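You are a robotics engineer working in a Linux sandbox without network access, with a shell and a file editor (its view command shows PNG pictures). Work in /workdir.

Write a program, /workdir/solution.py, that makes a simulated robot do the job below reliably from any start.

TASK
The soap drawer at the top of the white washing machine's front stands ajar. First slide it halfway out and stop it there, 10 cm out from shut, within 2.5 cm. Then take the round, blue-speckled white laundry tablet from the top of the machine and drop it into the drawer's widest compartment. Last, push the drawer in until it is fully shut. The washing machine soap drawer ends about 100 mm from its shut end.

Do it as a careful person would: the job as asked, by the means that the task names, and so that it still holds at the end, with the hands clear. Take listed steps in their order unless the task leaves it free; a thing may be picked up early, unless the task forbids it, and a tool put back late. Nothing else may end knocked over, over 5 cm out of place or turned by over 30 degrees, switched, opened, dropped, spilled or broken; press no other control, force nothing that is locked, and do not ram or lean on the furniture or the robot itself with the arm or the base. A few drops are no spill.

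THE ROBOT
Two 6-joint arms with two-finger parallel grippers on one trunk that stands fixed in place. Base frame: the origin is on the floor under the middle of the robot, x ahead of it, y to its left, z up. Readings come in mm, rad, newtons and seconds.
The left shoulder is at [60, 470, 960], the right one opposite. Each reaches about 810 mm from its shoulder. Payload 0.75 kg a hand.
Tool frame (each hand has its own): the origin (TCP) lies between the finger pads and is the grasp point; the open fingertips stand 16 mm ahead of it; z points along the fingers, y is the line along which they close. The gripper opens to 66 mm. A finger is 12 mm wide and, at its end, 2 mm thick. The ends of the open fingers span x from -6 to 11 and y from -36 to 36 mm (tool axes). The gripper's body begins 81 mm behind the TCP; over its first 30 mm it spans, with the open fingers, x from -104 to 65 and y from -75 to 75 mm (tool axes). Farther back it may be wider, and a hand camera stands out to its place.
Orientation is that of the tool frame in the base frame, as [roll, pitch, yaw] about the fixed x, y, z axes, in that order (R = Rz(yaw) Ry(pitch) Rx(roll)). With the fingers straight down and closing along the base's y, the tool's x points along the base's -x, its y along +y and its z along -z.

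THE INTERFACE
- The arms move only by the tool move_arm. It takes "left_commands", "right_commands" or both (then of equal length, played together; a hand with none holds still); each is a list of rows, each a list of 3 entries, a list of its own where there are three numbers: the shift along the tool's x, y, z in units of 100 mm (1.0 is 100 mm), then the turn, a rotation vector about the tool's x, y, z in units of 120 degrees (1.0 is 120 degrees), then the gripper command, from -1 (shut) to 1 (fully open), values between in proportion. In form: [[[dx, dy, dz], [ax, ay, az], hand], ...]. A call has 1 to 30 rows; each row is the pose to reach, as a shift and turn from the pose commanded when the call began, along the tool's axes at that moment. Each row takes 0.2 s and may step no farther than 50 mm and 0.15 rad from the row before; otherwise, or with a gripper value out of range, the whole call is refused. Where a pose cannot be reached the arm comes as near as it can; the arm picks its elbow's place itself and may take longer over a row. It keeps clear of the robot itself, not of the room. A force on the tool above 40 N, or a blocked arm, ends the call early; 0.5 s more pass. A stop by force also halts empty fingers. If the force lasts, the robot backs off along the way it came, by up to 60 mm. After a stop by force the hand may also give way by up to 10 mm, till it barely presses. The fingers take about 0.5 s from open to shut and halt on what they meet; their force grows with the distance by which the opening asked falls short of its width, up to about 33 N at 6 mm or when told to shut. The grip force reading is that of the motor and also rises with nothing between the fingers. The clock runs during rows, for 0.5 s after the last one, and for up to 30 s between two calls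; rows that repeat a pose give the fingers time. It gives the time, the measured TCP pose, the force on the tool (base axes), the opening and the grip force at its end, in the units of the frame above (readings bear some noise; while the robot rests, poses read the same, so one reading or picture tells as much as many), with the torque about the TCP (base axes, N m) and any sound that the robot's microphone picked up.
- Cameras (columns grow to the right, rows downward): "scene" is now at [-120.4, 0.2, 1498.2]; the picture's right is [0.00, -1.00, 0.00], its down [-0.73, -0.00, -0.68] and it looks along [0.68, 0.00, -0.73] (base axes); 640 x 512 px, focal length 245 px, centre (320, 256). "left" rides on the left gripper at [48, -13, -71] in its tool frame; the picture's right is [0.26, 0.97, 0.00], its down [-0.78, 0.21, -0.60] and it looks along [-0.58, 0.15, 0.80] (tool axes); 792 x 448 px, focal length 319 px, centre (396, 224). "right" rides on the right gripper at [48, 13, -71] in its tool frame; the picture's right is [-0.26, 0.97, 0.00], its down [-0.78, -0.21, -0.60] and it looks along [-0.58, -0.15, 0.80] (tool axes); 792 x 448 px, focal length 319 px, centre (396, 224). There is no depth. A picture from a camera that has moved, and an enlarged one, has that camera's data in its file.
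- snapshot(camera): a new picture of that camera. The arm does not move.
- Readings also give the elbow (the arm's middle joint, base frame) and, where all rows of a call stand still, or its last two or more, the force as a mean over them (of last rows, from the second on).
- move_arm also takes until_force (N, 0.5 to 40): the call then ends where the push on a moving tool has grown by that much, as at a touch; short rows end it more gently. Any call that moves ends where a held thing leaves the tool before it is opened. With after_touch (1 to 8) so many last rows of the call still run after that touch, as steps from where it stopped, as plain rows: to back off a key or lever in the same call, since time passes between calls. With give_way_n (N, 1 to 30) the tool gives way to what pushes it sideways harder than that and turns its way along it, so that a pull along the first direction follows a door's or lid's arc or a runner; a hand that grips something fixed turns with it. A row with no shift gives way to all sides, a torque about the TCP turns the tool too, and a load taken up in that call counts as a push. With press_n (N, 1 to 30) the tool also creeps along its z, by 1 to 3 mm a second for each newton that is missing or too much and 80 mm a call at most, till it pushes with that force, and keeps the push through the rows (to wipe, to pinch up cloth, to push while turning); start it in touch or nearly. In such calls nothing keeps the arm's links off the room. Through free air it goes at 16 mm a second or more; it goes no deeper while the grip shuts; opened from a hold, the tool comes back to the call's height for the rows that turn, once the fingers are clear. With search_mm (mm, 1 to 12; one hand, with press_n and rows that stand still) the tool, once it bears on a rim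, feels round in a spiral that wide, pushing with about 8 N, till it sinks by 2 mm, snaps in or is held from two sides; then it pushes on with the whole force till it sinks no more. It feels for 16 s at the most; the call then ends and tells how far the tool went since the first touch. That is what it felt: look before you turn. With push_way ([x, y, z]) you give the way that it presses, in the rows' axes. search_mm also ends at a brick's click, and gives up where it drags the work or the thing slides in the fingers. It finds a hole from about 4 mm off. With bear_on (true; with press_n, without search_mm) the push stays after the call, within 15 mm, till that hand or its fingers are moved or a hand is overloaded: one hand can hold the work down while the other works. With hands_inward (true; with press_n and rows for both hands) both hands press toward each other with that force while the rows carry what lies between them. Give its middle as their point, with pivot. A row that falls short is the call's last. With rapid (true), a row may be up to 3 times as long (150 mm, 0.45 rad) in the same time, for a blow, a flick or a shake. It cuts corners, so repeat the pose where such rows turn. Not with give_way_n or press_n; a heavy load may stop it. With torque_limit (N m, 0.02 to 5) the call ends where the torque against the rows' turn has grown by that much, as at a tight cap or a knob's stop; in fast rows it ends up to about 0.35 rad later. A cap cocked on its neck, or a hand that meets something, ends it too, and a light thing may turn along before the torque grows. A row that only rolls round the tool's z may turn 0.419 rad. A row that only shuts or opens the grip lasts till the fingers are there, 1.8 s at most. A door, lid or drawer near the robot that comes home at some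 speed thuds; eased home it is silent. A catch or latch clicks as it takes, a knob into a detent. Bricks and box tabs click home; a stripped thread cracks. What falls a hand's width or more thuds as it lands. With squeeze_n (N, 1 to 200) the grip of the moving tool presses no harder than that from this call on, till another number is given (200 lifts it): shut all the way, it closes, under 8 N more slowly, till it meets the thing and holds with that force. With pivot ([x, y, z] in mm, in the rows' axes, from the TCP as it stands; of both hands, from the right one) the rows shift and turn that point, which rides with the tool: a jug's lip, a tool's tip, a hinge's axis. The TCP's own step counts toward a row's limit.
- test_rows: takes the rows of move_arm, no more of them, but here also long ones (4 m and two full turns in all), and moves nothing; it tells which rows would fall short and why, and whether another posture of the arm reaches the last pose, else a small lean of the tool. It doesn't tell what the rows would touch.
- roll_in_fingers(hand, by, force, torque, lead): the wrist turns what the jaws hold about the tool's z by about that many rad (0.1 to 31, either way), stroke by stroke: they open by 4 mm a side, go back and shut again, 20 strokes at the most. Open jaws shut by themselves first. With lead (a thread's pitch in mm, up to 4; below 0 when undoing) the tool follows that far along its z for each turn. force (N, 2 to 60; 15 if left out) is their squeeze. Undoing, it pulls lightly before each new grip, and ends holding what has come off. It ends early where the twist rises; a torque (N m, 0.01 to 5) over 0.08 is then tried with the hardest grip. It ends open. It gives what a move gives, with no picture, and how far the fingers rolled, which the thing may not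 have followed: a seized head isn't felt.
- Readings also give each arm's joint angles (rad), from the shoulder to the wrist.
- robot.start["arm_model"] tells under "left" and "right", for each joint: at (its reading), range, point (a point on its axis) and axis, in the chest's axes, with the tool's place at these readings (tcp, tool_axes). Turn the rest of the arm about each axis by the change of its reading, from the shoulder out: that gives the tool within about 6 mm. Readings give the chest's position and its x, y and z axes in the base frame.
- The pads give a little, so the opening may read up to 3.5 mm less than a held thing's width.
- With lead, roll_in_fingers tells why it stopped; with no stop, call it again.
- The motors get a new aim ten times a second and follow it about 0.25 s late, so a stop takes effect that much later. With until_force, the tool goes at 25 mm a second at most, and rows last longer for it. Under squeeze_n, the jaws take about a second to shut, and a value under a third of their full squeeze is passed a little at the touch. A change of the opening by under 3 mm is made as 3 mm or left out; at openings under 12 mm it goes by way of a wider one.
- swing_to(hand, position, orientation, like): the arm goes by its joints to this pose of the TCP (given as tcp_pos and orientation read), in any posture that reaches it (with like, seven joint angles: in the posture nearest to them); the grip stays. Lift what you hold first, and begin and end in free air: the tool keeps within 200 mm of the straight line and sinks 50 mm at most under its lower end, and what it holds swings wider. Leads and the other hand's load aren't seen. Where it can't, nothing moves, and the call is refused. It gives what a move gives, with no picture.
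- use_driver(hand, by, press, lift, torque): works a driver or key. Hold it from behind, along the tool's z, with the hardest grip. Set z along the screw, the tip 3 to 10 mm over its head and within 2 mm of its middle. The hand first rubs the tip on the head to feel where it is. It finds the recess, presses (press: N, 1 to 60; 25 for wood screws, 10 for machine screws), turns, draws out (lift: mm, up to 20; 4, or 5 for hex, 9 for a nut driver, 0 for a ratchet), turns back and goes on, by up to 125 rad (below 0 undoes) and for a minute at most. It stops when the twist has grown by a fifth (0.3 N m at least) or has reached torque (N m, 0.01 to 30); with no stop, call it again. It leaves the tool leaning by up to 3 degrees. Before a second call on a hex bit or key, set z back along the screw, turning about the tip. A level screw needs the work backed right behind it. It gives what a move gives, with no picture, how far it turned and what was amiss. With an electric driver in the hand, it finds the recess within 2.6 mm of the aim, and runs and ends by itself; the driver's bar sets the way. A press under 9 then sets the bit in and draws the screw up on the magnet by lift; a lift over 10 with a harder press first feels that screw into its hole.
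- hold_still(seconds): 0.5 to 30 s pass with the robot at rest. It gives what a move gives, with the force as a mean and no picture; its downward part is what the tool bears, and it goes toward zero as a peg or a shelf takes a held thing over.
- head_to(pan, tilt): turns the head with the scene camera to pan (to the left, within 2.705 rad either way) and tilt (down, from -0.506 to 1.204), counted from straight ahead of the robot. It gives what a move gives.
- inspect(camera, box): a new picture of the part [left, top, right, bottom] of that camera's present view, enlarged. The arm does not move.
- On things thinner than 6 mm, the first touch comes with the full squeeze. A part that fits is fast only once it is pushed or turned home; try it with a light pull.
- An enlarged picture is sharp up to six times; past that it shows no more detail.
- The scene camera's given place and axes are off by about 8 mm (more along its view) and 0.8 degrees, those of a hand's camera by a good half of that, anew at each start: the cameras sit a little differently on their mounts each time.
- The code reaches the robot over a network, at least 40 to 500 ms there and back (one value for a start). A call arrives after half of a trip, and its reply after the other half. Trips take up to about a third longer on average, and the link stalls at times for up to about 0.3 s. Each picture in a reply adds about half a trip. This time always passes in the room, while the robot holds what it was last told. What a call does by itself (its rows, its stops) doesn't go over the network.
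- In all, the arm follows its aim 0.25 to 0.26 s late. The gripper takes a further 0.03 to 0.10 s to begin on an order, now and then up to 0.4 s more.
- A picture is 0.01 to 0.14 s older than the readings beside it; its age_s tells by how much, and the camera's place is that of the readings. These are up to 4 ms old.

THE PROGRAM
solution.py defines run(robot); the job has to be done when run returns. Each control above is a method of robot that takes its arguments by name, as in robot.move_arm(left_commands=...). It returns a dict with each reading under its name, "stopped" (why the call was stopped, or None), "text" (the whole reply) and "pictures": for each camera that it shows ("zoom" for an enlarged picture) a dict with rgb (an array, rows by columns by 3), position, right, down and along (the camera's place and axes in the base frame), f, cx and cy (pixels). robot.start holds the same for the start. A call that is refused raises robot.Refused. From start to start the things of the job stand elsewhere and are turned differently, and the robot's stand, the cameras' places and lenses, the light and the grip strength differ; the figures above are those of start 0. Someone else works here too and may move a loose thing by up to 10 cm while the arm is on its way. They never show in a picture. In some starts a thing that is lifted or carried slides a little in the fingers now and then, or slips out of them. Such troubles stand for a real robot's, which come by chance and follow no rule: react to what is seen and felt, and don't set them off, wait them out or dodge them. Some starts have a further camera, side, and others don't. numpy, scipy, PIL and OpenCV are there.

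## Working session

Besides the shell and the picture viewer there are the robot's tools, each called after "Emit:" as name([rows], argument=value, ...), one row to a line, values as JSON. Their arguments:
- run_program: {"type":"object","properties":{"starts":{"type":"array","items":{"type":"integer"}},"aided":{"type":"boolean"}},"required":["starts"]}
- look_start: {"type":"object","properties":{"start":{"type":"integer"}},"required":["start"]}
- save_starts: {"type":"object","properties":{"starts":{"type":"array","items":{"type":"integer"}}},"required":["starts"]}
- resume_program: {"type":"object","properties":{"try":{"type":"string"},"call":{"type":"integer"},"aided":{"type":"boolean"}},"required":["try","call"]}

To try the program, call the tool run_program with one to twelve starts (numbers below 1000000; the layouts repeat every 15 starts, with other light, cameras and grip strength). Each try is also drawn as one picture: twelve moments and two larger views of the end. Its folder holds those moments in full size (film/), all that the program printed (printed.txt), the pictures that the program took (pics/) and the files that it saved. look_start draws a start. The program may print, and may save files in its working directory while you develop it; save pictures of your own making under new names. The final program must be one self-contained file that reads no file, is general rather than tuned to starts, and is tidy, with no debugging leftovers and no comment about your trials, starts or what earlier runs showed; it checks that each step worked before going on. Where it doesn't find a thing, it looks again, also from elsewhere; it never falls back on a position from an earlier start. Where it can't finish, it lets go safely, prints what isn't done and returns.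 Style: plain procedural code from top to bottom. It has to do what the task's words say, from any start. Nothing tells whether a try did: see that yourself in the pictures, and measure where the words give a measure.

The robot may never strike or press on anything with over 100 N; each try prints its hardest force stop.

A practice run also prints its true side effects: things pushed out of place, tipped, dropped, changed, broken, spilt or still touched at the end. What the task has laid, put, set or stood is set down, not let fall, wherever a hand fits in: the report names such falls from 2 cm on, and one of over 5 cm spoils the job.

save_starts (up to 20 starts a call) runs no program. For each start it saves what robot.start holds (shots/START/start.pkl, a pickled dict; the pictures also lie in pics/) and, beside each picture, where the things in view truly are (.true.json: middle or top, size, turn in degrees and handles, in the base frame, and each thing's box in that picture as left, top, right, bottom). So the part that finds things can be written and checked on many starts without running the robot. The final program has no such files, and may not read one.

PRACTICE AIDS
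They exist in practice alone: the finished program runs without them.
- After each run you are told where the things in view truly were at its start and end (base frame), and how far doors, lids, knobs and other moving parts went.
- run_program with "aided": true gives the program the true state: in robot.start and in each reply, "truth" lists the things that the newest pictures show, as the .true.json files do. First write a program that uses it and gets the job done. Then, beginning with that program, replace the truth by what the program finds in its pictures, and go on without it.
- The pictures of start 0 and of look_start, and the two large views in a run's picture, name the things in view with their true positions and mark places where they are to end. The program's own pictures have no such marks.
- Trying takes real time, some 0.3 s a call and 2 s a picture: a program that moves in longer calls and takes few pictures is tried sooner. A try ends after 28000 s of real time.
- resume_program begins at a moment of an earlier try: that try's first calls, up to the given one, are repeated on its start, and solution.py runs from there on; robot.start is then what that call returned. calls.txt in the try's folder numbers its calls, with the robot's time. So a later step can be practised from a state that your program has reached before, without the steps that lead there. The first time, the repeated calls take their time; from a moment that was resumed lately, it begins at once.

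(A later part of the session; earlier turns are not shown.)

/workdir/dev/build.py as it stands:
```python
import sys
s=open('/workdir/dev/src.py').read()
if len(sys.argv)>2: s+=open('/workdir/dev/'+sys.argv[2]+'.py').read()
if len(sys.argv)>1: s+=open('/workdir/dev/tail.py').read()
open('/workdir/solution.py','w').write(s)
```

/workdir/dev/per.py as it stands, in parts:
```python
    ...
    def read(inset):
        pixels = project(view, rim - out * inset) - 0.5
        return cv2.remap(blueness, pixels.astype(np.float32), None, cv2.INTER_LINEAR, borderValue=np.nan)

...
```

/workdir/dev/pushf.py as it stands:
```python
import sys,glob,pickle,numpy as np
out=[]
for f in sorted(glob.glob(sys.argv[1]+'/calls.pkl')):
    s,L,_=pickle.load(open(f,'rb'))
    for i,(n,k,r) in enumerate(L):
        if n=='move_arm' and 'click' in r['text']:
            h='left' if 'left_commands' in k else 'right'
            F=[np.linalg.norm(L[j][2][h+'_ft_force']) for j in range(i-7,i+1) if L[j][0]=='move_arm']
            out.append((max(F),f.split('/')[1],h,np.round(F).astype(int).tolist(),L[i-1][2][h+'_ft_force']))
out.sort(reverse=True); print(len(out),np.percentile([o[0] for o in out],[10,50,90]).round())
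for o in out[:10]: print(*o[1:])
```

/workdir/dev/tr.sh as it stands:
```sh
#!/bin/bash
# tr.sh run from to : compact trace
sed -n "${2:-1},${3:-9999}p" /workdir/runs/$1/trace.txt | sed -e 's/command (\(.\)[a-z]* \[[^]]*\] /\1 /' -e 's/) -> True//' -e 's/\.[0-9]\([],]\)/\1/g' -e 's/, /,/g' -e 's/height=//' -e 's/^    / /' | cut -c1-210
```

Emit:
run_program(starts=[21,20,13])

```text
start 21: the program ran to its end; ended at 43 s after 33 calls; force stops 0; side effects: none; picture: runs/021_start21/film.png
truly, at the start (base frame, mm): washing machine soap drawer middle [527.0, 36.0, 770.0], slid to 40.0 (shut 0.0, open 200.0); laundry tablet middle [578.0, -195.0, 859.0], turned -115.0 degrees; washing machine soap drawer inside top [550.0, 80.0, 741.0], turned -90.0 degrees; washing machine program dial middle [476.0, -145.0, 776.0], turned to 0.0 degrees (shut 0.0, open 315.0); washing machine power button middle [484.0, -300.0, 760.0], slid to -0.0 (shut 0.0, open 2.0); laundry detergent middle [740.0, -290.0, 991.0], turned -90.0 degrees
truly, at the end (base frame, mm): washing machine soap drawer middle [567.0, 36.0, 770.0], slid to -0.0 (shut 0.0, open 200.0); laundry tablet middle [578.0, -195.0, 859.0], turned -115.0 degrees; washing machine start button middle [484.0, -405.0, 760.0], slid to -0.0 (shut 0.0, open 2.0); tumble dryer water tank middle [538.0, -601.0, 768.0], slid to 0.0 (shut 0.0, open 200.0); tumble dryer program dial middle [456.0, -785.0, 776.0], turned to 0.0 degrees (shut 0.0, open 315.0)
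truly, parts that move: washing machine soap drawer slides from 0 (shut) to 200 (open) mm: 40 at the start, -0 to 40 on the way, -0 at the end; washing machine program dial turns from 0 (shut) to 315 (open) degrees: 0 at the start, 0 to 0 on the way, 0 at the end; washing machine power button slides from 0 (shut) to 2 (open) mm: -0 at the start, -0 to -0 on the way, -0 at the end; tumble dryer water tank slides from 0 (shut) to 200 (open) mm: 0 at the start, 0 to 0 on the way, 0 at the end; tumble dryer program dial turns from 0 (shut) to 315 (open) degrees: 0 at the start, 0 to 0 on the way, 0 at the end; washing machine start button slides from 0 (shut) to 2 (open) mm: -0 at the start, -0 to -0 on the way, -0 at the end; washing machine door turns from 0 (shut) to 130 (open) degrees: 0 at the start, 0 to 0 on the way, 0 at the end
Done.

start 20: the program ran to its end; ended at 43 s after 32 calls; force stops 0; side effects: none; picture: runs/021_start20/film.png
truly, at the start (base frame, mm): washing machine soap drawer middle [527.0, -14.0, 770.0], slid to 40.0 (shut 0.0, open 200.0); laundry tablet middle [593.0, -195.0, 859.0], turned -117.0 degrees; washing machine soap drawer inside top [550.0, 30.0, 741.0], turned -90.0 degrees; washing machine program dial middle [476.0, -195.0, 776.0], turned to 0.0 degrees (shut 0.0, open 315.0); washing machine power button middle [484.0, -350.0, 760.0], slid to -0.0 (shut 0.0, open 2.0); lid middle [740.0, -340.0, 1116.0], turned -90.0 degrees; laundry detergent middle [740.0, -340.0, 991.0], turned -90.0 degrees
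truly, at the end (base frame, mm): washing machine soap drawer middle [567.0, -14.0, 770.0], slid to -0.0 (shut 0.0, open 200.0); laundry tablet middle [593.0, -195.0, 859.0], turned -117.0 degrees; washing machine start button middle [484.0, -455.0, 760.0], slid to -0.0 (shut 0.0, open 2.0); tumble dryer water tank middle [538.0, -652.0, 768.0], slid to 0.0 (shut 0.0, open 200.0)
truly, parts that move: washing machine soap drawer slides from 0 (shut) to 200 (open) mm: 40 at the start, -0 to 40 on the way, -0 at the end; washing machine program dial turns from 0 (shut) to 315 (open) degrees: 0 at the start, 0 to 0 on the way, 0 at the end; washing machine power button slides from 0 (shut) to 2 (open) mm: -0 at the start, -0 to -0 on the way, -0 at the end; tumble dryer water tank slides from 0 (shut) to 200 (open) mm: 0 at the start, 0 to 0 on the way, 0 at the end; washing machine start button slides from 0 (shut) to 2 (open) mm: -0 at the start, -0 to -0 on the way, -0 at the end; washing machine door turns from 0 (shut) to 130 (open) degrees: 0 at the start, 0 to 0 on the way, 0 at the end
Done.

start 13: the program ran to its end; ended at 40 s after 32 calls; force stops 0; side effects: none; picture: runs/021_start13/film.png
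truly, at the start (base frame, mm): washing machine soap drawer middle [527.0, 86.0, 770.0], slid to 40.0 (shut 0.0, open 200.0); laundry tablet middle [572.0, 180.0, 859.0], turned -46.0 degrees; washing machine soap drawer inside top [550.0, 130.0, 741.0], turned -90.0 degrees; washing machine program dial middle [476.0, -95.0, 776.0], turned to 0.0 degrees (shut 0.0, open 315.0); washing machine start button middle [484.0, -355.0, 760.0], slid to -0.0 (shut 0.0, open 2.0); laundry detergent middle [740.0, -240.0, 991.0], turned -90.0 degrees; lid middle [740.0, -240.0, 1116.0], turned -90.0 degrees
truly, at the end (base frame, mm): washing machine soap drawer middle [567.0, 86.0, 770.0], slid to 0.0 (shut 0.0, open 200.0); laundry tablet middle [572.0, 180.0, 859.0], turned -46.0 degrees; tumble dryer water tank middle [538.0, -551.0, 768.0], slid to 0.0 (shut 0.0, open 200.0); tumble dryer program dial middle [456.0, -735.0, 776.0], turned to 0.0 degrees (shut 0.0, open 315.0)
truly, parts that move: washing machine soap drawer slides from 0 (shut) to 200 (open) mm: 40 at the start, 0 to 40 on the way, 0 at the end; washing machine program dial turns from 0 (shut) to 315 (open) degrees: 0 at the start, 0 to 0 on the way, 0 at the end; washing machine start button slides from 0 (shut) to 2 (open) mm: -0 at the start, -0 to -0 on the way, -0 at the end; tumble dryer water tank slides from 0 (shut) to 200 (open) mm: 0 at the start, 0 to 0 on the way, 0 at the end; tumble dryer program dial turns from 0 (shut) to 315 (open) degrees: 0 at the start, 0 to 0 on the way, 0 at the end; washing machine door turns from 0 (shut) to 130 (open) degrees: 0 at the start, 0 to 0 on the way, 0 at the end
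Done.
```

```bash
cd /workdir && python dev/pushf.py 'runs/021*'; for r in 021_start21 021_start20 021_start13; do echo == $r; dev/tr.sh $r | tac | sed -n '1,/lower/p' | tac | cut -c1-120 | sed -n '3,/click/p'; done
```

```text
3 [28. 28. 30.]
021_start21 left [18, 13, 20, 23, 21, 28, 30, 28] [-27.4, 11.8, 4.1]
021_start13 left [18, 14, 17, 17, 23, 23, 26, 28] [-24.4, 8.5, 0.9]
021_start20 right [17, 7, 20, 16, 16, 23, 20, 28] [-18.4, -6.9, 1.6]
== 021_start21
 [19] l lean31 tip=[-27,-54,799] off=[-2,-1,3] w=20.3 F=[-13,15,3]  
 [20] l lean31 tip=[-18,-52,800] off=[-4,-3,3] w=20.2 F=[-13,14,2]  
 [21] l lean31 tip=[-13,-49,802] off=[-4,-3,2] w=20.2 F=[-13,10,3]  
 [22] l lean31 tip=[-9,-45,801] off=[-4,-2,1] w=20.2 F=[-13,11,3]  
 [23] l lean31 tip=[-9,-45,801] off=[-6,-5,0] w=20.2 F=[-12,5,2]  
 [24] l lean31 tip=[-9,-45,801] off=[-9,-6,-1] w=20.0 F=[-16,9,2]  
 [25] l lean31 tip=[-9,-45,801] off=[-12,-9,-1] w=20.0 F=[-20,9,2]  
 [26] l lean31 tip=[-8,-45,801] off=[-15,-11,-1] w=20.2 F=[-19,6,4]  
 [27] l lean31 tip=[-8,-45,801] off=[-17,-13,-1] w=20.2 F=[-26,9,5]  
 [28] l lean31 tip=[-7,-45,801] off=[-19,-15,-1] w=19.8 F=[-27,11,4]  
 [29] l lean31 tip=[-6,-45,801] off=[-21,-19,-1] w=19.8 F=[-26,6,5]  heard: click
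== 021_start20
 [19] r lean33 tip=[-26,-165,798] off=[-2,0,2] w=20.4 F=[-13,-16,4]  
 [20] r lean33 tip=[-17,-169,799] off=[-4,1,2] w=20.4 F=[-13,-13,2]  
 [21] r lean33 tip=[-11,-172,800] off=[-3,0,0] w=20.4 F=[-11,-12,3]  
 [22] r lean33 tip=[-10,-173,800] off=[-5,3,-1] w=20.4 F=[-5,0,4]  
 [23] r lean33 tip=[-10,-173,800] off=[-8,3,-3] w=20.4 F=[-15,-11,1]  
 [24] r lean33 tip=[-10,-173,800] off=[-11,6,-3] w=20.2 F=[-14,-7,1]  
 [25] r lean33 tip=[-10,-173,800] off=[-13,8,-3] w=20.2 F=[-14,-5,3]  
 [26] r lean33 tip=[-10,-173,800] off=[-16,9,-3] w=20.2 F=[-20,-10,3]  
 [27] r lean33 tip=[-9,-173,800] off=[-18,11,-3] w=19.9 F=[-18,-6,1]  
 [28] r lean33 tip=[-8,-173,800] off=[-20,13,-3] w=19.9 F=[-24,-12,3]  heard: click
== 021_start13
 [19] l lean29 tip=[-27,-54,798] off=[-2,-0,1] w=20.4 F=[-12,12,3]  
 [20] l lean29 tip=[-18,-53,799] off=[-3,-1,0] w=20.4 F=[-12,12,2]  
 [21] l lean29 tip=[-13,-50,801] off=[-3,-1,0] w=20.4 F=[-13,11,2]  
 [22] l lean29 tip=[-10,-47,801] off=[-3,-1,-1] w=20.4 F=[-10,7,1]  
 [23] l lean29 tip=[-9,-46,801] off=[-6,-2,-3] w=20.4 F=[-13,10,0]  
 [24] l lean29 tip=[-9,-46,800] off=[-9,-5,-6] w=20.0 F=[-15,6,-1]  
 [25] l lean29 tip=[-9,-46,801] off=[-11,-6,-5] w=20.0 F=[-20,9,-0]  
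 [26] l lean29 tip=[-8,-46,801] off=[-14,-9,-5] w=20.0 F=[-22,7,0]  
 [27] l lean29 tip=[-8,-46,800] off=[-17,-11,-6] w=19.6 F=[-24,8,0]  
 [28] l lean29 tip=[-6,-46,800] off=[-18,-13,-6] w=19.6 F=[-27,6,1]  heard: click
```

```bash
cd /workdir && python - <<'E'
import ast,re
s=open('dev/src.py').read(); t=ast.parse(s)
names=[n.name for n in t.body if isinstance(n,ast.FunctionDef)]
for n in t.body:
    if isinstance(n,ast.Assign):
        for x in ast.walk(n.targets[0]):
            if isinstance(x,ast.Name): names.append(x.id)
print('used once or never:',[(n,len(re.findall(r'\b'+n+r'\b',s))-1) for n in names if len(re.findall(r'\b'+n+r'\b',s))<2])
for f in t.body:
    if isinstance(f,ast.FunctionDef):
        st={x.id for x in ast.walk(f) if isinstance(x,ast.Name) and isinstance(x.ctx,ast.Store)}|{a.arg for a in f.args.args}
        ld={x.id for x in ast.walk(f) if isinstance(x,ast.Name) and isinstance(x.ctx,ast.Load)}
        if st-ld-{'_'}: print(f.name,'unused',st-ld-{'_'})
print('long',[i+1 for i,l in enumerate(s.split('\n')) if len(l)>120])
print(re.findall(r'.*\b(?:TEMP|TODO|debug|trial|start \d|truth|open\().*',s))
E
sed -n '/^def find_tablet/,/^def find_bottles/p;/^def push_drawer/,/^def open_halfway/p;/^def pick_tablet/,/^def release_pose/p' dev/src.py
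```

```text
used once or never: [('run', 0)]
long []
[]
def find_tablet(view, covered, low, high, level, slack):
    """The best place for the tablet within an area of a surface whose level is known to within `slack`."""
    colours = log_colours(view)
    too_colourful = (is_purple(colours) | (blueness(colours) > np.median(blueness(colours)) + 1.15)).astype(np.uint8)
    too_colourful = cv2.erode(cv2.dilate(too_colourful, np.ones((21, 21))), np.ones((17, 17))) > 0
    colours[covered | too_colourful] = np.nan
    x, y = np.meshgrid(np.arange(low[0], high[0]), np.arange(low[1], high[1]))
    places = np.dstack([x, y, np.full(x.shape, level + TABLET_HEIGHT / 2)])
    surface = colours_at(colours, project(view, places))
    density = speckle_density(surface)
    place = places.reshape(-1, 3)[density.argmax()]
    if density.max() < 0.18:
        return SimpleNamespace(centre=place, sure=False)
    colours[too_colourful] = np.nanmedian(surface, (0, 1))
    on_edge = [np.array([np.cos(angle), np.sin(angle), 0]) for angle in np.radians(range(0, 180, 20))]
    fit = max((fit_tablet(view, colours, project(view, place), axis, level, slack) for axis in [Z, *on_edge]),
              key=lambda fit: fit.score + 0.1 * fit.axis[2])
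    fit.sure = fit.score > 0.58
    return fit


def find_bottles(view):
def push_drawer(job, target):
    """Push on the drawer's front until it stands at the target, or at 0 until it clicks; tells whether it did click."""
    hand = nearer_hand(job, np.array([0, DRAWER_MIDDLE, TOP]))
    spot = np.array([PANEL[0, 0], DRAWER_MIDDLE + 55 * np.sign(shoulder(job, hand)[1]), 803])
    start, end = spot - (job.opening + 28) * X, spot - (target - FINGER[0, 0]) * X
    clicked = False
    if look_from(job, hand, start + [15, 0, 120], tilted(0, 12, 0), 10):
        job.grip[hand] = 20
        move(job, hand, start + 55 * Z)
        settle(job, hand, start + 45 * Z, (3, 5, 10))
        lower(job, hand, start)
        if pose(job, hand)[0][2] < PANEL[1, 2] - 12:
            # The tool leans further on the way, so that the fingers stay clear of the top's edge.
            free = nudge(job, hand, X * ((end - pose(job, hand)[0])[0] - 25), tilted(0, 32, 0))
            for _ in range(25):
                tip = pose(job, hand)[0]
                left, pressed = end - tip, (aimed_at(job, hand) - tip)[0]
                if not free or clicked or pressed > 40 or left[0] < (2 if target else -10):
                    break
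                # Yielding to the sideways force leaves more of the robot's force limit for the catch.
                aside = np.clip(0.25 * (job.reading[hand + "_ft_force"] @ job.axes)[1], -4, 4)
                upward = np.clip(left[2], -2, 2) if pressed < 7 else 0
                free = nudge(job, hand, np.array([np.clip(left[0] - 6, 3, 10), aside, upward]), step=5)
                clicked = "click" in job.reading["text"]
            move(job, hand, pose(job, hand)[0] + [-25, 0, 20], step=10)
    withdraw(job, hand)
    return clicked


def open_halfway(job, tolerance):
def pick_tablet(job, hand, axes, tablet):
    """Close in on the tablet, looking again at each stage, and grip it; tells whether it is held."""
    for place in approach_path(tablet.centre, axes):
        if not move(job, hand, place, axes):
            return False
    planned = tablet.centre
    for hovering in (False, True, True, True):
        tablet = look_for_tablet(job, hand, planned)
        if tablet is None:
            return False
        grasp = tablet.centre + axes[:, 2] * 3.5 / -axes[2, 2]
        if hovering and np.linalg.norm((grasp - pose(job, hand)[0]) @ axes[:, :2]) < 9:
            lower(job, hand, grasp)
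            if (np.abs((grasp - pose(job, hand)[0]) @ axes) < [8, 10, 8]).all():
                set_grip(job, hand, 0, hold=5, squeeze_n=15)
            return holding(job, hand)
        hover = grasp - axes[:, 2] * 32 / -axes[2, 2]
        move(job, hand, hover + 6 * Z, step=15)
        settle(job, hand, hover, (2.5, 2.5, 5))
    return False


def release_pose(job, hand):
```

```bash
cd /workdir && python dev/build.py && cmp solution.py dev/src.py && cp dev/src.py dev/src_v14.py && python -c "import ast;ast.parse(open('solution.py').read())" && wc -l solution.py
```

```text
874 solution.py
```

Emit:
run_program(starts=[1500,2341,3182,4023,5314,6155,7446,8287,9128,10419,11260,12551])

```text
start 1500: the program ran to its end; ended at 212 s after 128 calls; force stops 0; side effects: none; picture: runs/022_start1500/film.png
truly, at the start (base frame, mm): washing machine soap drawer middle [527.0, 36.0, 770.0], slid to 40.0 (shut 0.0, open 200.0); laundry tablet middle [538.0, -63.0, 859.0], turned -79.0 degrees; washing machine soap drawer inside top [550.0, 80.0, 741.0], turned -90.0 degrees; washing machine program dial middle [476.0, -145.0, 776.0], turned to 0.0 degrees (shut 0.0, open 315.0); washing machine power button middle [484.0, -300.0, 760.0], slid to -0.0 (shut 0.0, open 2.0); washing machine start button middle [484.0, -405.0, 760.0], slid to -0.0 (shut 0.0, open 2.0); laundry detergent middle [740.0, -290.0, 991.0], turned -90.0 degrees; lid middle [740.0, -290.0, 1116.0], turned -90.0 degrees
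truly, at the end (base frame, mm): washing machine soap drawer middle [567.0, 36.0, 770.0], slid to 0.0 (shut 0.0, open 200.0); laundry tablet middle [555.0, 80.0, 750.0], turned -70.0 degrees; washing machine start button middle [484.0, -405.0, 760.0], slid to -0.0 (shut 0.0, open 2.0); tumble dryer water tank middle [538.0, -602.0, 768.0], slid to 0.0 (shut 0.0, open 200.0); tumble dryer program dial middle [456.0, -785.0, 776.0], turned to 0.0 degrees (shut 0.0, open 315.0)
truly, parts that move: washing machine soap drawer slides from 0 (shut) to 200 (open) mm: 40 at the start, -0 to 97.8 on the way, 0 at the end; washing machine program dial turns from 0 (shut) to 315 (open) degrees: 0 at the start, 0 to 0 on the way, 0 at the end; washing machine power button slides from 0 (shut) to 2 (open) mm: -0 at the start, -0 to -0 on the way, -0 at the end; washing machine start button slides from 0 (shut) to 2 (open) mm: -0 at the start, -0 to -0 on the way, -0 at the end; tumble dryer water tank slides from 0 (shut) to 200 (open) mm: 0 at the start, 0 to 0 on the way, 0 at the end; tumble dryer program dial turns from 0 (shut) to 315 (open) degrees: 0 at the start, 0 to 0 on the way, 0 at the end; washing machine door turns from 0 (shut) to 130 (open) degrees: 0 at the start, 0 to 0 on the way, 0 at the end
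Done.

start 2341: the program ran to its end; ended at 131 s after 87 calls; force stops 0; side effects: none; picture: runs/022_start2341/film.png
truly, at the start (base frame, mm): washing machine soap drawer middle [477.0, 36.0, 770.0], slid to 40.0 (shut 0.0, open 200.0); laundry tablet middle [540.0, -248.0, 859.0], turned 79.0 degrees; washing machine soap drawer inside top [500.0, 80.0, 741.0], turned -90.0 degrees; washing machine program dial middle [426.0, -145.0, 776.0], turned to 0.0 degrees (shut 0.0, open 315.0); washing machine power button middle [434.0, -300.0, 760.0], slid to -0.0 (shut 0.0, open 2.0); laundry detergent middle [690.0, -290.0, 991.0], turned -90.0 degrees; washing machine start button middle [434.0, -405.0, 760.0], slid to -0.0 (shut 0.0, open 2.0); lid middle [690.0, -290.0, 1116.0], turned -90.0 degrees
truly, at the end (base frame, mm): washing machine soap drawer middle [517.0, 36.0, 770.0], slid to 0.0 (shut 0.0, open 200.0); laundry tablet middle [484.0, 97.0, 750.0], turned -4.0 degrees; washing machine start button middle [434.0, -405.0, 760.0], slid to -0.0 (shut 0.0, open 2.0); tumble dryer water tank middle [488.0, -601.0, 768.0], slid to 0.0 (shut 0.0, open 200.0); washing machine power button middle [434.0, -300.0, 760.0], slid to -0.0 (shut 0.0, open 2.0); tumble dryer program dial middle [406.0, -785.0, 776.0], turned to 0.0 degrees (shut 0.0, open 315.0)
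truly, parts that move: washing machine soap drawer slides from 0 (shut) to 200 (open) mm: 40 at the start, 0 to 99.9 on the way, 0 at the end; washing machine program dial turns from 0 (shut) to 315 (open) degrees: 0 at the start, 0 to 0 on the way, 0 at the end; washing machine power button slides from 0 (shut) to 2 (open) mm: -0 at the start, -0 to -0 on the way, -0 at the end; washing machine start button slides from 0 (shut) to 2 (open) mm: -0 at the start, -0 to -0 on the way, -0 at the end; tumble dryer water tank slides from 0 (shut) to 200 (open) mm: 0 at the start, 0 to 0 on the way, 0 at the end; tumble dryer program dial turns from 0 (shut) to 315 (open) degrees: 0 at the start, 0 to 0 on the way, 0 at the end; washing machine door turns from 0 (shut) to 130 (open) degrees: 0 at the start, 0 to 0 on the way, 0 at the end
Done.

start 3182: the program ran to its end; ended at 135 s after 89 calls; force stops 0; side effects: none; picture: runs/022_start3182/film.png
truly, at the start (base frame, mm): washing machine soap drawer middle [477.0, 36.0, 770.0], slid to 40.0 (shut 0.0, open 200.0); laundry tablet middle [480.0, -51.0, 859.0], turned 52.0 degrees; washing machine soap drawer inside top [500.0, 80.0, 741.0], turned -90.0 degrees; washing machine program dial middle [426.0, -145.0, 776.0], turned to 0.0 degrees (shut 0.0, open 315.0); washing machine power button middle [434.0, -300.0, 760.0], slid to -0.0 (shut 0.0, open 2.0); laundry detergent middle [690.0, -290.0, 991.0], turned -90.0 degrees; washing machine start button middle [434.0, -405.0, 760.0], slid to -0.0 (shut 0.0, open 2.0); lid middle [690.0, -290.0, 1116.0], turned -90.0 degrees
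truly, at the end (base frame, mm): washing machine soap drawer middle [517.0, 36.0, 770.0], slid to 0.0 (shut 0.0, open 200.0); laundry tablet middle [499.0, 96.0, 750.0], turned 13.0 degrees; tumble dryer water tank middle [488.0, -601.0, 768.0], slid to 0.0 (shut 0.0, open 200.0); washing machine power button middle [434.0, -300.0, 760.0], slid to -0.0 (shut 0.0, open 2.0); tumble dryer program dial middle [406.0, -785.0, 776.0], turned to 0.0 degrees (shut 0.0, open 315.0)
truly, parts that move: washing machine soap drawer slides from 0 (shut) to 200 (open) mm: 40 at the start, 0 to 101.8 on the way, 0 at the end; washing machine program dial turns from 0 (shut) to 315 (open) degrees: 0 at the start, 0 to 0 on the way, 0 at the end; washing machine power button slides from 0 (shut) to 2 (open) mm: -0 at the start, -0 to -0 on the way, -0 at the end; washing machine start button slides from 0 (shut) to 2 (open) mm: -0 at the start, -0 to -0 on the way, -0 at the end; tumble dryer water tank slides from 0 (shut) to 200 (open) mm: 0 at the start, 0 to 0 on the way, 0 at the end; tumble dryer program dial turns from 0 (shut) to 315 (open) degrees: 0 at the start, 0 to 0 on the way, 0 at the end; washing machine door turns from 0 (shut) to 130 (open) degrees: 0 at the start, 0 to 0 on the way, 0 at the end
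Done.

start 4023: the program ran to its end; ended at 145 s after 89 calls; force stops 0; side effects: none; picture: runs/022_start4023/film.png
truly, at the start (base frame, mm): washing machine soap drawer middle [477.0, 36.0, 770.0], slid to 40.0 (shut 0.0, open 200.0); laundry tablet middle [538.0, -105.0, 859.0], turned -160.0 degrees; washing machine soap drawer inside top [500.0, 80.0, 741.0], turned -90.0 degrees; washing machine program dial middle [426.0, -145.0, 776.0], turned to 0.0 degrees (shut 0.0, open 315.0); laundry detergent middle [690.0, -290.0, 991.0], turned -90.0 degrees; washing machine start button middle [434.0, -405.0, 760.0], slid to -0.0 (shut 0.0, open 2.0); lid middle [690.0, -290.0, 1116.0], turned -90.0 degrees
truly, at the end (base frame, mm): washing machine soap drawer middle [517.0, 36.0, 770.0], slid to 0.0 (shut 0.0, open 200.0); laundry tablet middle [491.0, 74.0, 750.0], turned 165.0 degrees; tumble dryer water tank middle [488.0, -601.0, 768.0], slid to 0.0 (shut 0.0, open 200.0); tumble dryer program dial middle [406.0, -785.0, 776.0], turned to 0.0 degrees (shut 0.0, open 315.0)
truly, parts that move: washing machine soap drawer slides from 0 (shut) to 200 (open) mm: 40 at the start, 0 to 99.3 on the way, 0 at the end; washing machine program dial turns from 0 (shut) to 315 (open) degrees: 0 at the start, 0 to 0 on the way, 0 at the end; washing machine start button slides from 0 (shut) to 2 (open) mm: -0 at the start, -0 to -0 on the way, -0 at the end; tumble dryer water tank slides from 0 (shut) to 200 (open) mm: 0 at the start, 0 to 0 on the way, 0 at the end; tumble dryer program dial turns from 0 (shut) to 315 (open) degrees: 0 at the start, 0 to 0 on the way, 0 at the end; washing machine power button slides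 from 0 (shut) to 2 (open) mm: -0 at the start, -0 to -0 on the way, -0 at the end; washing machine door turns from 0 (shut) to 130 (open) degrees: 0 at the start, 0 to 0 on the way, 0 at the end
Done.

start 5314: the program ran to its end; ended at 157 s after 91 calls; force stops 0; side effects: none; picture: runs/022_start5314/film.png
truly, at the start (base frame, mm): washing machine soap drawer middle [477.0, 36.0, 770.0], slid to 40.0 (shut 0.0, open 200.0); laundry tablet middle [560.0, -288.0, 859.0], turned -94.0 degrees; washing machine soap drawer inside top [500.0, 80.0, 741.0], turned -90.0 degrees; washing machine program dial middle [426.0, -145.0, 776.0], turned to 0.0 degrees (shut 0.0, open 315.0); washing machine power button middle [434.0, -300.0, 760.0], slid to -0.0 (shut 0.0, open 2.0)
truly, at the end (base frame, mm): washing machine soap drawer middle [517.0, 36.0, 770.0], slid to 0.0 (shut 0.0, open 200.0); laundry tablet middle [480.0, 76.0, 750.0], turned 134.0 degrees; washing machine start button middle [434.0, -405.0, 760.0], slid to -0.0 (shut 0.0, open 2.0); tumble dryer water tank middle [488.0, -602.0, 768.0], slid to 0.0 (shut 0.0, open 200.0); washing machine power button middle [434.0, -300.0, 760.0], slid to -0.0 (shut 0.0, open 2.0); tumble dryer program dial middle [406.0, -785.0, 776.0], turned to 0.0 degrees (shut 0.0, open 315.0)
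truly, parts that move: washing machine soap drawer slides from 0 (shut) to 200 (open) mm: 40 at the start, 0 to 100.2 on the way, 0 at the end; washing machine program dial turns from 0 (shut) to 315 (open) degrees: 0 at the start, 0 to 0 on the way, 0 at the end; washing machine power button slides from 0 (shut) to 2 (open) mm: -0 at the start, -0 to -0 on the way, -0 at the end; washing machine start button slides from 0 (shut) to 2 (open) mm: -0 at the start, -0 to -0 on the way, -0 at the end; tumble dryer water tank slides from 0 (shut) to 200 (open) mm: 0 at the start, 0 to 0 on the way, 0 at the end; tumble dryer program dial turns from 0 (shut) to 315 (open) degrees: 0 at the start, 0 to 0 on the way, 0 at the end; washing machine door turns from 0 (shut) to 130 (open) degrees: 0 at the start, 0 to 0 on the way, 0 at the end
Done.

start 6155: the program ran to its end; ended at 169 s after 92 calls; force stops 0; side effects: none; picture: runs/022_start6155/film.png
truly, at the start (base frame, mm): washing machine soap drawer middle [527.0, -14.0, 770.0], slid to 40.0 (shut 0.0, open 200.0); laundry tablet middle [593.0, -195.0, 859.0], turned -117.0 degrees; washing machine soap drawer inside top [550.0, 30.0, 741.0], turned -90.0 degrees; washing machine program dial middle [476.0, -195.0, 776.0], turned to 0.0 degrees (shut 0.0, open 315.0); washing machine power button middle [484.0, -350.0, 760.0], slid to -0.0 (shut 0.0, open 2.0); lid middle [740.0, -340.0, 1116.0], turned -90.0 degrees; laundry detergent middle [740.0, -340.0, 991.0], turned -90.0 degrees
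truly, at the end (base frame, mm): washing machine soap drawer middle [567.0, -14.0, 770.0], slid to 0.0 (shut 0.0, open 200.0); laundry tablet middle [548.0, 47.0, 750.0], turned -143.0 degrees; washing machine start button middle [484.0, -455.0, 760.0], slid to -0.0 (shut 0.0, open 2.0); tumble dryer water tank middle [538.0, -652.0, 768.0], slid to 0.0 (shut 0.0, open 200.0)
truly, parts that move: washing machine soap drawer slides from 0 (shut) to 200 (open) mm: 40 at the start, 0 to 99.4 on the way, 0 at the end; washing machine program dial turns from 0 (shut) to 315 (open) degrees: 0 at the start, 0 to 0 on the way, 0 at the end; washing machine power button slides from 0 (shut) to 2 (open) mm: -0 at the start, -0 to -0 on the way, -0 at the end; tumble dryer water tank slides from 0 (shut) to 200 (open) mm: 0 at the start, 0 to 0 on the way, 0 at the end; washing machine start button slides from 0 (shut) to 2 (open) mm: -0 at the start, -0 to -0 on the way, -0 at the end; washing machine door turns from 0 (shut) to 130 (open) degrees: 0 at the start, 0 to 0 on the way, 0 at the end
Done.

start 7446: the program ran to its end; ended at 143 s after 89 calls; force stops 0; side effects: none; picture: runs/022_start7446/film.png
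truly, at the start (base frame, mm): washing machine soap drawer middle [527.0, 36.0, 770.0], slid to 40.0 (shut 0.0, open 200.0); laundry tablet middle [578.0, -195.0, 859.0], turned -115.0 degrees; washing machine soap drawer inside top [550.0, 80.0, 741.0], turned -90.0 degrees; washing machine program dial middle [476.0, -145.0, 776.0], turned to 0.0 degrees (shut 0.0, open 315.0); washing machine power button middle [484.0, -300.0, 760.0], slid to -0.0 (shut 0.0, open 2.0); laundry detergent middle [740.0, -290.0, 991.0], turned -90.0 degrees
truly, at the end (base frame, mm): washing machine soap drawer middle [567.0, 36.0, 770.0], slid to 0.0 (shut 0.0, open 200.0); laundry tablet middle [560.0, 67.0, 750.0], turned -135.0 degrees; washing machine start button middle [484.0, -405.0, 760.0], slid to -0.0 (shut 0.0, open 2.0); tumble dryer water tank middle [538.0, -602.0, 768.0], slid to 0.0 (shut 0.0, open 200.0); tumble dryer program dial middle [456.0, -785.0, 776.0], turned to 0.0 degrees (shut 0.0, open 315.0)
truly, parts that move: washing machine soap drawer slides from 0 (shut) to 200 (open) mm: 40 at the start, 0 to 102.4 on the way, 0 at the end; washing machine program dial turns from 0 (shut) to 315 (open) degrees: 0 at the start, 0 to 0 on the way, 0 at the end; washing machine power button slides from 0 (shut) to 2 (open) mm: -0 at the start, -0 to -0 on the way, -0 at the end; tumble dryer water tank slides from 0 (shut) to 200 (open) mm: 0 at the start, 0 to 0 on the way, 0 at the end; tumble dryer program dial turns from 0 (shut) to 315 (open) degrees: 0 at the start, 0 to 0 on the way, 0 at the end; washing machine start button slides from 0 (shut) to 2 (open) mm: -0 at the start, -0 to -0 on the way, -0 at the end; washing machine door turns from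 0 (shut) to 130 (open) degrees: 0 at the start, 0 to 0 on the way, 0 at the end
Done.

start 8287: the program ran to its end; ended at 166 s after 101 calls; force stops 0; side effects: none; picture: runs/022_start8287/film.png
truly, at the start (base frame, mm): washing machine soap drawer middle [427.0, 36.0, 770.0], slid to 40.0 (shut 0.0, open 200.0); laundry tablet middle [485.0, -58.0, 859.0], turned 114.0 degrees; washing machine soap drawer inside top [450.0, 80.0, 741.0], turned -90.0 degrees; washing machine program dial middle [376.0, -145.0, 776.0], turned to 0.0 degrees (shut 0.0, open 315.0); washing machine power button middle [384.0, -300.0, 760.0], slid to -0.0 (shut 0.0, open 2.0); lid middle [640.0, -290.0, 1116.0], turned -90.0 degrees; laundry detergent middle [640.0, -290.0, 991.0], turned -90.0 degrees; washing machine start button middle [384.0, -405.0, 760.0], slid to -0.0 (shut 0.0, open 2.0)
truly, at the end (base frame, mm): washing machine soap drawer middle [467.0, 36.0, 770.0], slid to 0.0 (shut 0.0, open 200.0); laundry tablet middle [452.0, 93.0, 750.0], turned 75.0 degrees; washing machine start button middle [384.0, -405.0, 760.0], slid to -0.0 (shut 0.0, open 2.0); tumble dryer water tank middle [438.0, -602.0, 768.0], slid to 0.0 (shut 0.0, open 200.0); washing machine power button middle [384.0, -300.0, 760.0], slid to -0.0 (shut 0.0, open 2.0); tumble dryer program dial middle [356.0, -785.0, 776.0], turned to 0.0 degrees (shut 0.0, open 315.0); face cloth middle [610.0, -693.0, 864.0], its own corners [[606.0, -611.0, 851.0], [607.0, -673.0, 851.0], [582.0, -802.0, 851.0], [708.0, -691.0, 851.0]], 51% lying open
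truly, parts that move: washing machine soap drawer slides from 0 (shut) to 200 (open) mm: 40 at the start, 0 to 100.5 on the way, 0 at the end; washing machine program dial turns from 0 (shut) to 315 (open) degrees: 0 at the start, 0 to 0 on the way, 0 at the end; washing machine power button slides from 0 (shut) to 2 (open) mm: -0 at the start, -0 to -0 on the way, -0 at the end; washing machine start button slides from 0 (shut) to 2 (open) mm: -0 at the start, -0 to -0 on the way, -0 at the end; tumble dryer water tank slides from 0 (shut) to 200 (open) mm: 0 at the start, 0 to 0 on the way, 0 at the end; tumble dryer program dial turns from 0 (shut) to 315 (open) degrees: 0 at the start, 0 to 0 on the way, 0 at the end; washing machine door turns from 0 (shut) to 130 (open) degrees: 0 at the start, 0 to 0 on the way, 0 at the end
Done.

start 9128: the program ran to its end; ended at 125 s after 84 calls; force stops 0; side effects: none; picture: runs/022_start9128/film.png
truly, at the start (base frame, mm): washing machine soap drawer middle [427.0, -114.0, 770.0], slid to 40.0 (shut 0.0, open 200.0); laundry tablet middle [661.0, -180.0, 859.0], turned 149.0 degrees; washing machine soap drawer inside top [450.0, -70.0, 741.0], turned -90.0 degrees; washing machine program dial middle [376.0, -295.0, 776.0], turned to 0.0 degrees (shut 0.0, open 315.0); lid middle [640.0, -440.0, 1116.0], turned -90.0 degrees; washing machine power button middle [384.0, -450.0, 760.0], slid to -0.0 (shut 0.0, open 2.0)
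truly, at the end (base frame, mm): washing machine soap drawer middle [467.0, -114.0, 770.0], slid to 0.0 (shut 0.0, open 200.0); laundry tablet middle [457.0, -70.0, 750.0], turned 131.0 degrees; washing machine start button middle [384.0, -555.0, 760.0], slid to -0.0 (shut 0.0, open 2.0); washing machine power button middle [384.0, -450.0, 760.0], slid to -0.0 (shut 0.0, open 2.0); washing machine program dial middle [376.0, -295.0, 776.0], turned to 0.0 degrees (shut 0.0, open 315.0); lid middle [640.0, -440.0, 1116.0], turned -90.0 degrees; laundry detergent middle [640.0, -440.0, 991.0], turned -90.0 degrees; tumble dryer water tank middle [438.0, -752.0, 768.0], slid to 0.0 (shut 0.0, open 200.0)
truly, parts that move: washing machine soap drawer slides from 0 (shut) to 200 (open) mm: 40 at the start, 0 to 100.8 on the way, 0 at the end; washing machine program dial turns from 0 (shut) to 315 (open) degrees: 0 at the start, 0 to 0 on the way, 0 at the end; washing machine power button slides from 0 (shut) to 2 (open) mm: -0 at the start, -0 to -0 on the way, -0 at the end; washing machine start button slides from 0 (shut) to 2 (open) mm: -0 at the start, -0 to -0 on the way, -0 at the end; tumble dryer water tank slides from 0 (shut) to 200 (open) mm: 0 at the start, 0 to 0 on the way, 0 at the end; washing machine door turns from 0 (shut) to 130 (open) degrees: 0 at the start, 0 to 0 on the way, 0 at the end; washer water tap turns from 0 (shut) to 90 (open) degrees: 0 at the start, 0 to 0 on the way, 0 at the end; washing machine drum turns from 0 (shut) to 120 (open) degrees: -0 at the start, -0 to -0 on the way, -0 at the end
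Done.

start 10419: the program ran to its end; ended at 158 s after 98 calls; force stops 0; side effects: none; picture: runs/022_start10419/film.png
truly, at the start (base frame, mm): washing machine soap drawer middle [477.0, 36.0, 770.0], slid to 40.0 (shut 0.0, open 200.0); laundry tablet middle [606.0, 83.0, 859.0], turned -83.0 degrees; washing machine soap drawer inside top [500.0, 80.0, 741.0], turned -90.0 degrees; washing machine program dial middle [426.0, -145.0, 776.0], turned to 0.0 degrees (shut 0.0, open 315.0); washing machine power button middle [434.0, -300.0, 760.0], slid to -0.0 (shut 0.0, open 2.0); laundry detergent middle [690.0, -290.0, 991.0], turned -90.0 degrees; lid middle [690.0, -290.0, 1116.0], turned -90.0 degrees; washing machine start button middle [434.0, -405.0, 760.0], slid to -0.0 (shut 0.0, open 2.0)
truly, at the end (base frame, mm): washing machine soap drawer middle [517.0, 36.0, 770.0], slid to 0.0 (shut 0.0, open 200.0); laundry tablet middle [483.0, 81.0, 750.0], turned -46.0 degrees; washing machine start button middle [434.0, -405.0, 760.0], slid to -0.0 (shut 0.0, open 2.0); tumble dryer water tank middle [488.0, -602.0, 768.0], slid to 0.0 (shut 0.0, open 200.0); tumble dryer program dial middle [406.0, -785.0, 776.0], turned to 0.0 degrees (shut 0.0, open 315.0)
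truly, parts that move: washing machine soap drawer slides from 0 (shut) to 200 (open) mm: 40 at the start, 0 to 98.2 on the way, 0 at the end; washing machine program dial turns from 0 (shut) to 315 (open) degrees: 0 at the start, 0 to 0 on the way, 0 at the end; washing machine power button slides from 0 (shut) to 2 (open) mm: -0 at the start, -0 to -0 on the way, -0 at the end; washing machine start button slides from 0 (shut) to 2 (open) mm: -0 at the start, -0 to -0 on the way, -0 at the end; tumble dryer water tank slides from 0 (shut) to 200 (open) mm: 0 at the start, 0 to 0 on the way, 0 at the end; tumble dryer program dial turns from 0 (shut) to 315 (open) degrees: 0 at the start, 0 to 0 on the way, 0 at the end; washing machine door turns from 0 (shut) to 130 (open) degrees: 0 at the start, 0 to 0 on the way, 0 at the end
Done.

start 11260: the program ran to its end; ended at 140 s after 93 calls; force stops 0; side effects: none; picture: runs/022_start11260/film.png
truly, at the start (base frame, mm): washing machine soap drawer middle [427.0, -14.0, 770.0], slid to 40.0 (shut 0.0, open 200.0); laundry tablet middle [568.0, -41.0, 859.0], turned 63.0 degrees; washing machine soap drawer inside top [450.0, 30.0, 741.0], turned -90.0 degrees; washing machine program dial middle [376.0, -195.0, 776.0], turned to 0.0 degrees (shut 0.0, open 315.0); washing machine power button middle [384.0, -350.0, 760.0], slid to -0.0 (shut 0.0, open 2.0); lid middle [640.0, -340.0, 1116.0], turned -90.0 degrees; laundry detergent middle [640.0, -340.0, 991.0], turned -90.0 degrees; washing machine start button middle [384.0, -455.0, 760.0], slid to -0.0 (shut 0.0, open 2.0)
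truly, at the end (base frame, mm): washing machine soap drawer middle [467.0, -14.0, 770.0], slid to -0.0 (shut 0.0, open 200.0); laundry tablet middle [459.0, 52.0, 759.0], turned 51.0 degrees; washing machine start button middle [384.0, -455.0, 760.0], slid to -0.0 (shut 0.0, open 2.0); washing machine power button middle [384.0, -350.0, 760.0], slid to -0.0 (shut 0.0, open 2.0); tumble dryer water tank middle [438.0, -652.0, 768.0], slid to 0.0 (shut 0.0, open 200.0); lid middle [640.0, -340.0, 1116.0], turned -90.0 degrees; tumble dryer program dial middle [356.0, -835.0, 776.0], turned to 0.0 degrees (shut 0.0, open 315.0); laundry detergent middle [640.0, -340.0, 991.0], turned -90.0 degrees
truly, parts that move: washing machine soap drawer slides from 0 (shut) to 200 (open) mm: 40 at the start, -0 to 103.9 on the way, -0 at the end; washing machine program dial turns from 0 (shut) to 315 (open) degrees: 0 at the start, 0 to 0 on the way, 0 at the end; washing machine power button slides from 0 (shut) to 2 (open) mm: -0 at the start, -0 to -0 on the way, -0 at the end; washing machine start button slides from 0 (shut) to 2 (open) mm: -0 at the start, -0 to -0 on the way, -0 at the end; tumble dryer water tank slides from 0 (shut) to 200 (open) mm: 0 at the start, 0 to 0 on the way, 0 at the end; tumble dryer program dial turns from 0 (shut) to 315 (open) degrees: 0 at the start, 0 to 0 on the way, 0 at the end; washing machine door turns from 0 (shut) to 130 (open) degrees: 0 at the start, 0 to 0 on the way, 0 at the end
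Done.

start 12551: the program ran to its end; ended at 126 s after 84 calls; force stops 0; side effects: none; picture: runs/022_start12551/film.png
truly, at the start (base frame, mm): washing machine soap drawer middle [427.0, -14.0, 770.0], slid to 40.0 (shut 0.0, open 200.0); laundry tablet middle [536.0, -67.0, 859.0], turned 157.0 degrees; washing machine soap drawer inside top [450.0, 30.0, 741.0], turned -90.0 degrees; washing machine program dial middle [376.0, -195.0, 776.0], turned to 0.0 degrees (shut 0.0, open 315.0); washing machine power button middle [384.0, -350.0, 760.0], slid to -0.0 (shut 0.0, open 2.0); lid middle [640.0, -340.0, 1116.0], turned -90.0 degrees; laundry detergent middle [640.0, -340.0, 991.0], turned -90.0 degrees; washing machine start button middle [384.0, -455.0, 760.0], slid to -0.0 (shut 0.0, open 2.0)
truly, at the end (base frame, mm): washing machine soap drawer middle [467.0, -14.0, 770.0], slid to 0.0 (shut 0.0, open 200.0); laundry tablet middle [447.0, 29.0, 750.0], turned 107.0 degrees; washing machine start button middle [384.0, -455.0, 760.0], slid to -0.0 (shut 0.0, open 2.0); washing machine power button middle [384.0, -350.0, 760.0], slid to -0.0 (shut 0.0, open 2.0); tumble dryer water tank middle [438.0, -652.0, 768.0], slid to 0.0 (shut 0.0, open 200.0); lid middle [640.0, -340.0, 1116.0], turned -90.0 degrees; tumble dryer program dial middle [356.0, -835.0, 776.0], turned to 0.0 degrees (shut 0.0, open 315.0); laundry detergent middle [640.0, -340.0, 991.0], turned -90.0 degrees
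truly, parts that move: washing machine soap drawer slides from 0 (shut) to 200 (open) mm: 40 at the start, 0 to 100 on the way, 0 at the end; washing machine program dial turns from 0 (shut) to 315 (open) degrees: 0 at the start, 0 to 0 on the way, 0 at the end; washing machine power button slides from 0 (shut) to 2 (open) mm: -0 at the start, -0 to -0 on the way, -0 at the end; washing machine start button slides from 0 (shut) to 2 (open) mm: -0 at the start, -0 to -0 on the way, -0 at the end; tumble dryer water tank slides from 0 (shut) to 200 (open) mm: 0 at the start, 0 to 0 on the way, 0 at the end; tumble dryer program dial turns from 0 (shut) to 315 (open) degrees: 0 at the start, 0 to 0 on the way, 0 at the end; washing machine door turns from 0 (shut) to 130 (open) degrees: 0 at the start, 0 to 0 on the way, 0 at the end
Done.
```

```bash
cd /workdir && cmp solution.py dev/src.py && cmp solution.py dev/src_v14.py && echo "clean build intact"; ls runs/022_start1500; sed -n '38,48p' runs/022_start1500/calls.txt | cut -c1-220; for r in runs/022_*; do echo "$r calls=$(wc -l < $r/calls.txt) slips=$(grep -c 'left the tool' $r/calls.txt) stopped=$(grep -ci 'stop' $r/calls.txt)"; done
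```

```text
clean build intact
calls.txt
film
film.png
pics
printed.txt
solution.py
38 63.3 s move_arm
39 64.2 s move_arm
40 67.8 s move_arm
41 69.1 s move_arm
42 71.9 s move_arm
43 73.2 s move_arm
44 74.4 s move_arm
45 78.2 s move_arm
46 78.4 s inspect
47 80.5 s inspect
48 81.2 s inspect
runs/022_start10419 calls=98 slips=0 stopped=0
runs/022_start11260 calls=93 slips=0 stopped=0
runs/022_start12551 calls=84 slips=0 stopped=0
runs/022_start1500 calls=128 slips=0 stopped=0
runs/022_start2341 calls=87 slips=0 stopped=0
runs/022_start3182 calls=89 slips=0 stopped=0
runs/022_start4023 calls=89 slips=0 stopped=0
runs/022_start5314 calls=91 slips=0 stopped=0
runs/022_start6155 calls=92 slips=0 stopped=0
runs/022_start7446 calls=89 slips=0 stopped=0
runs/022_start8287 calls=101 slips=0 stopped=0
runs/022_start9128 calls=84 slips=0 stopped=0
```

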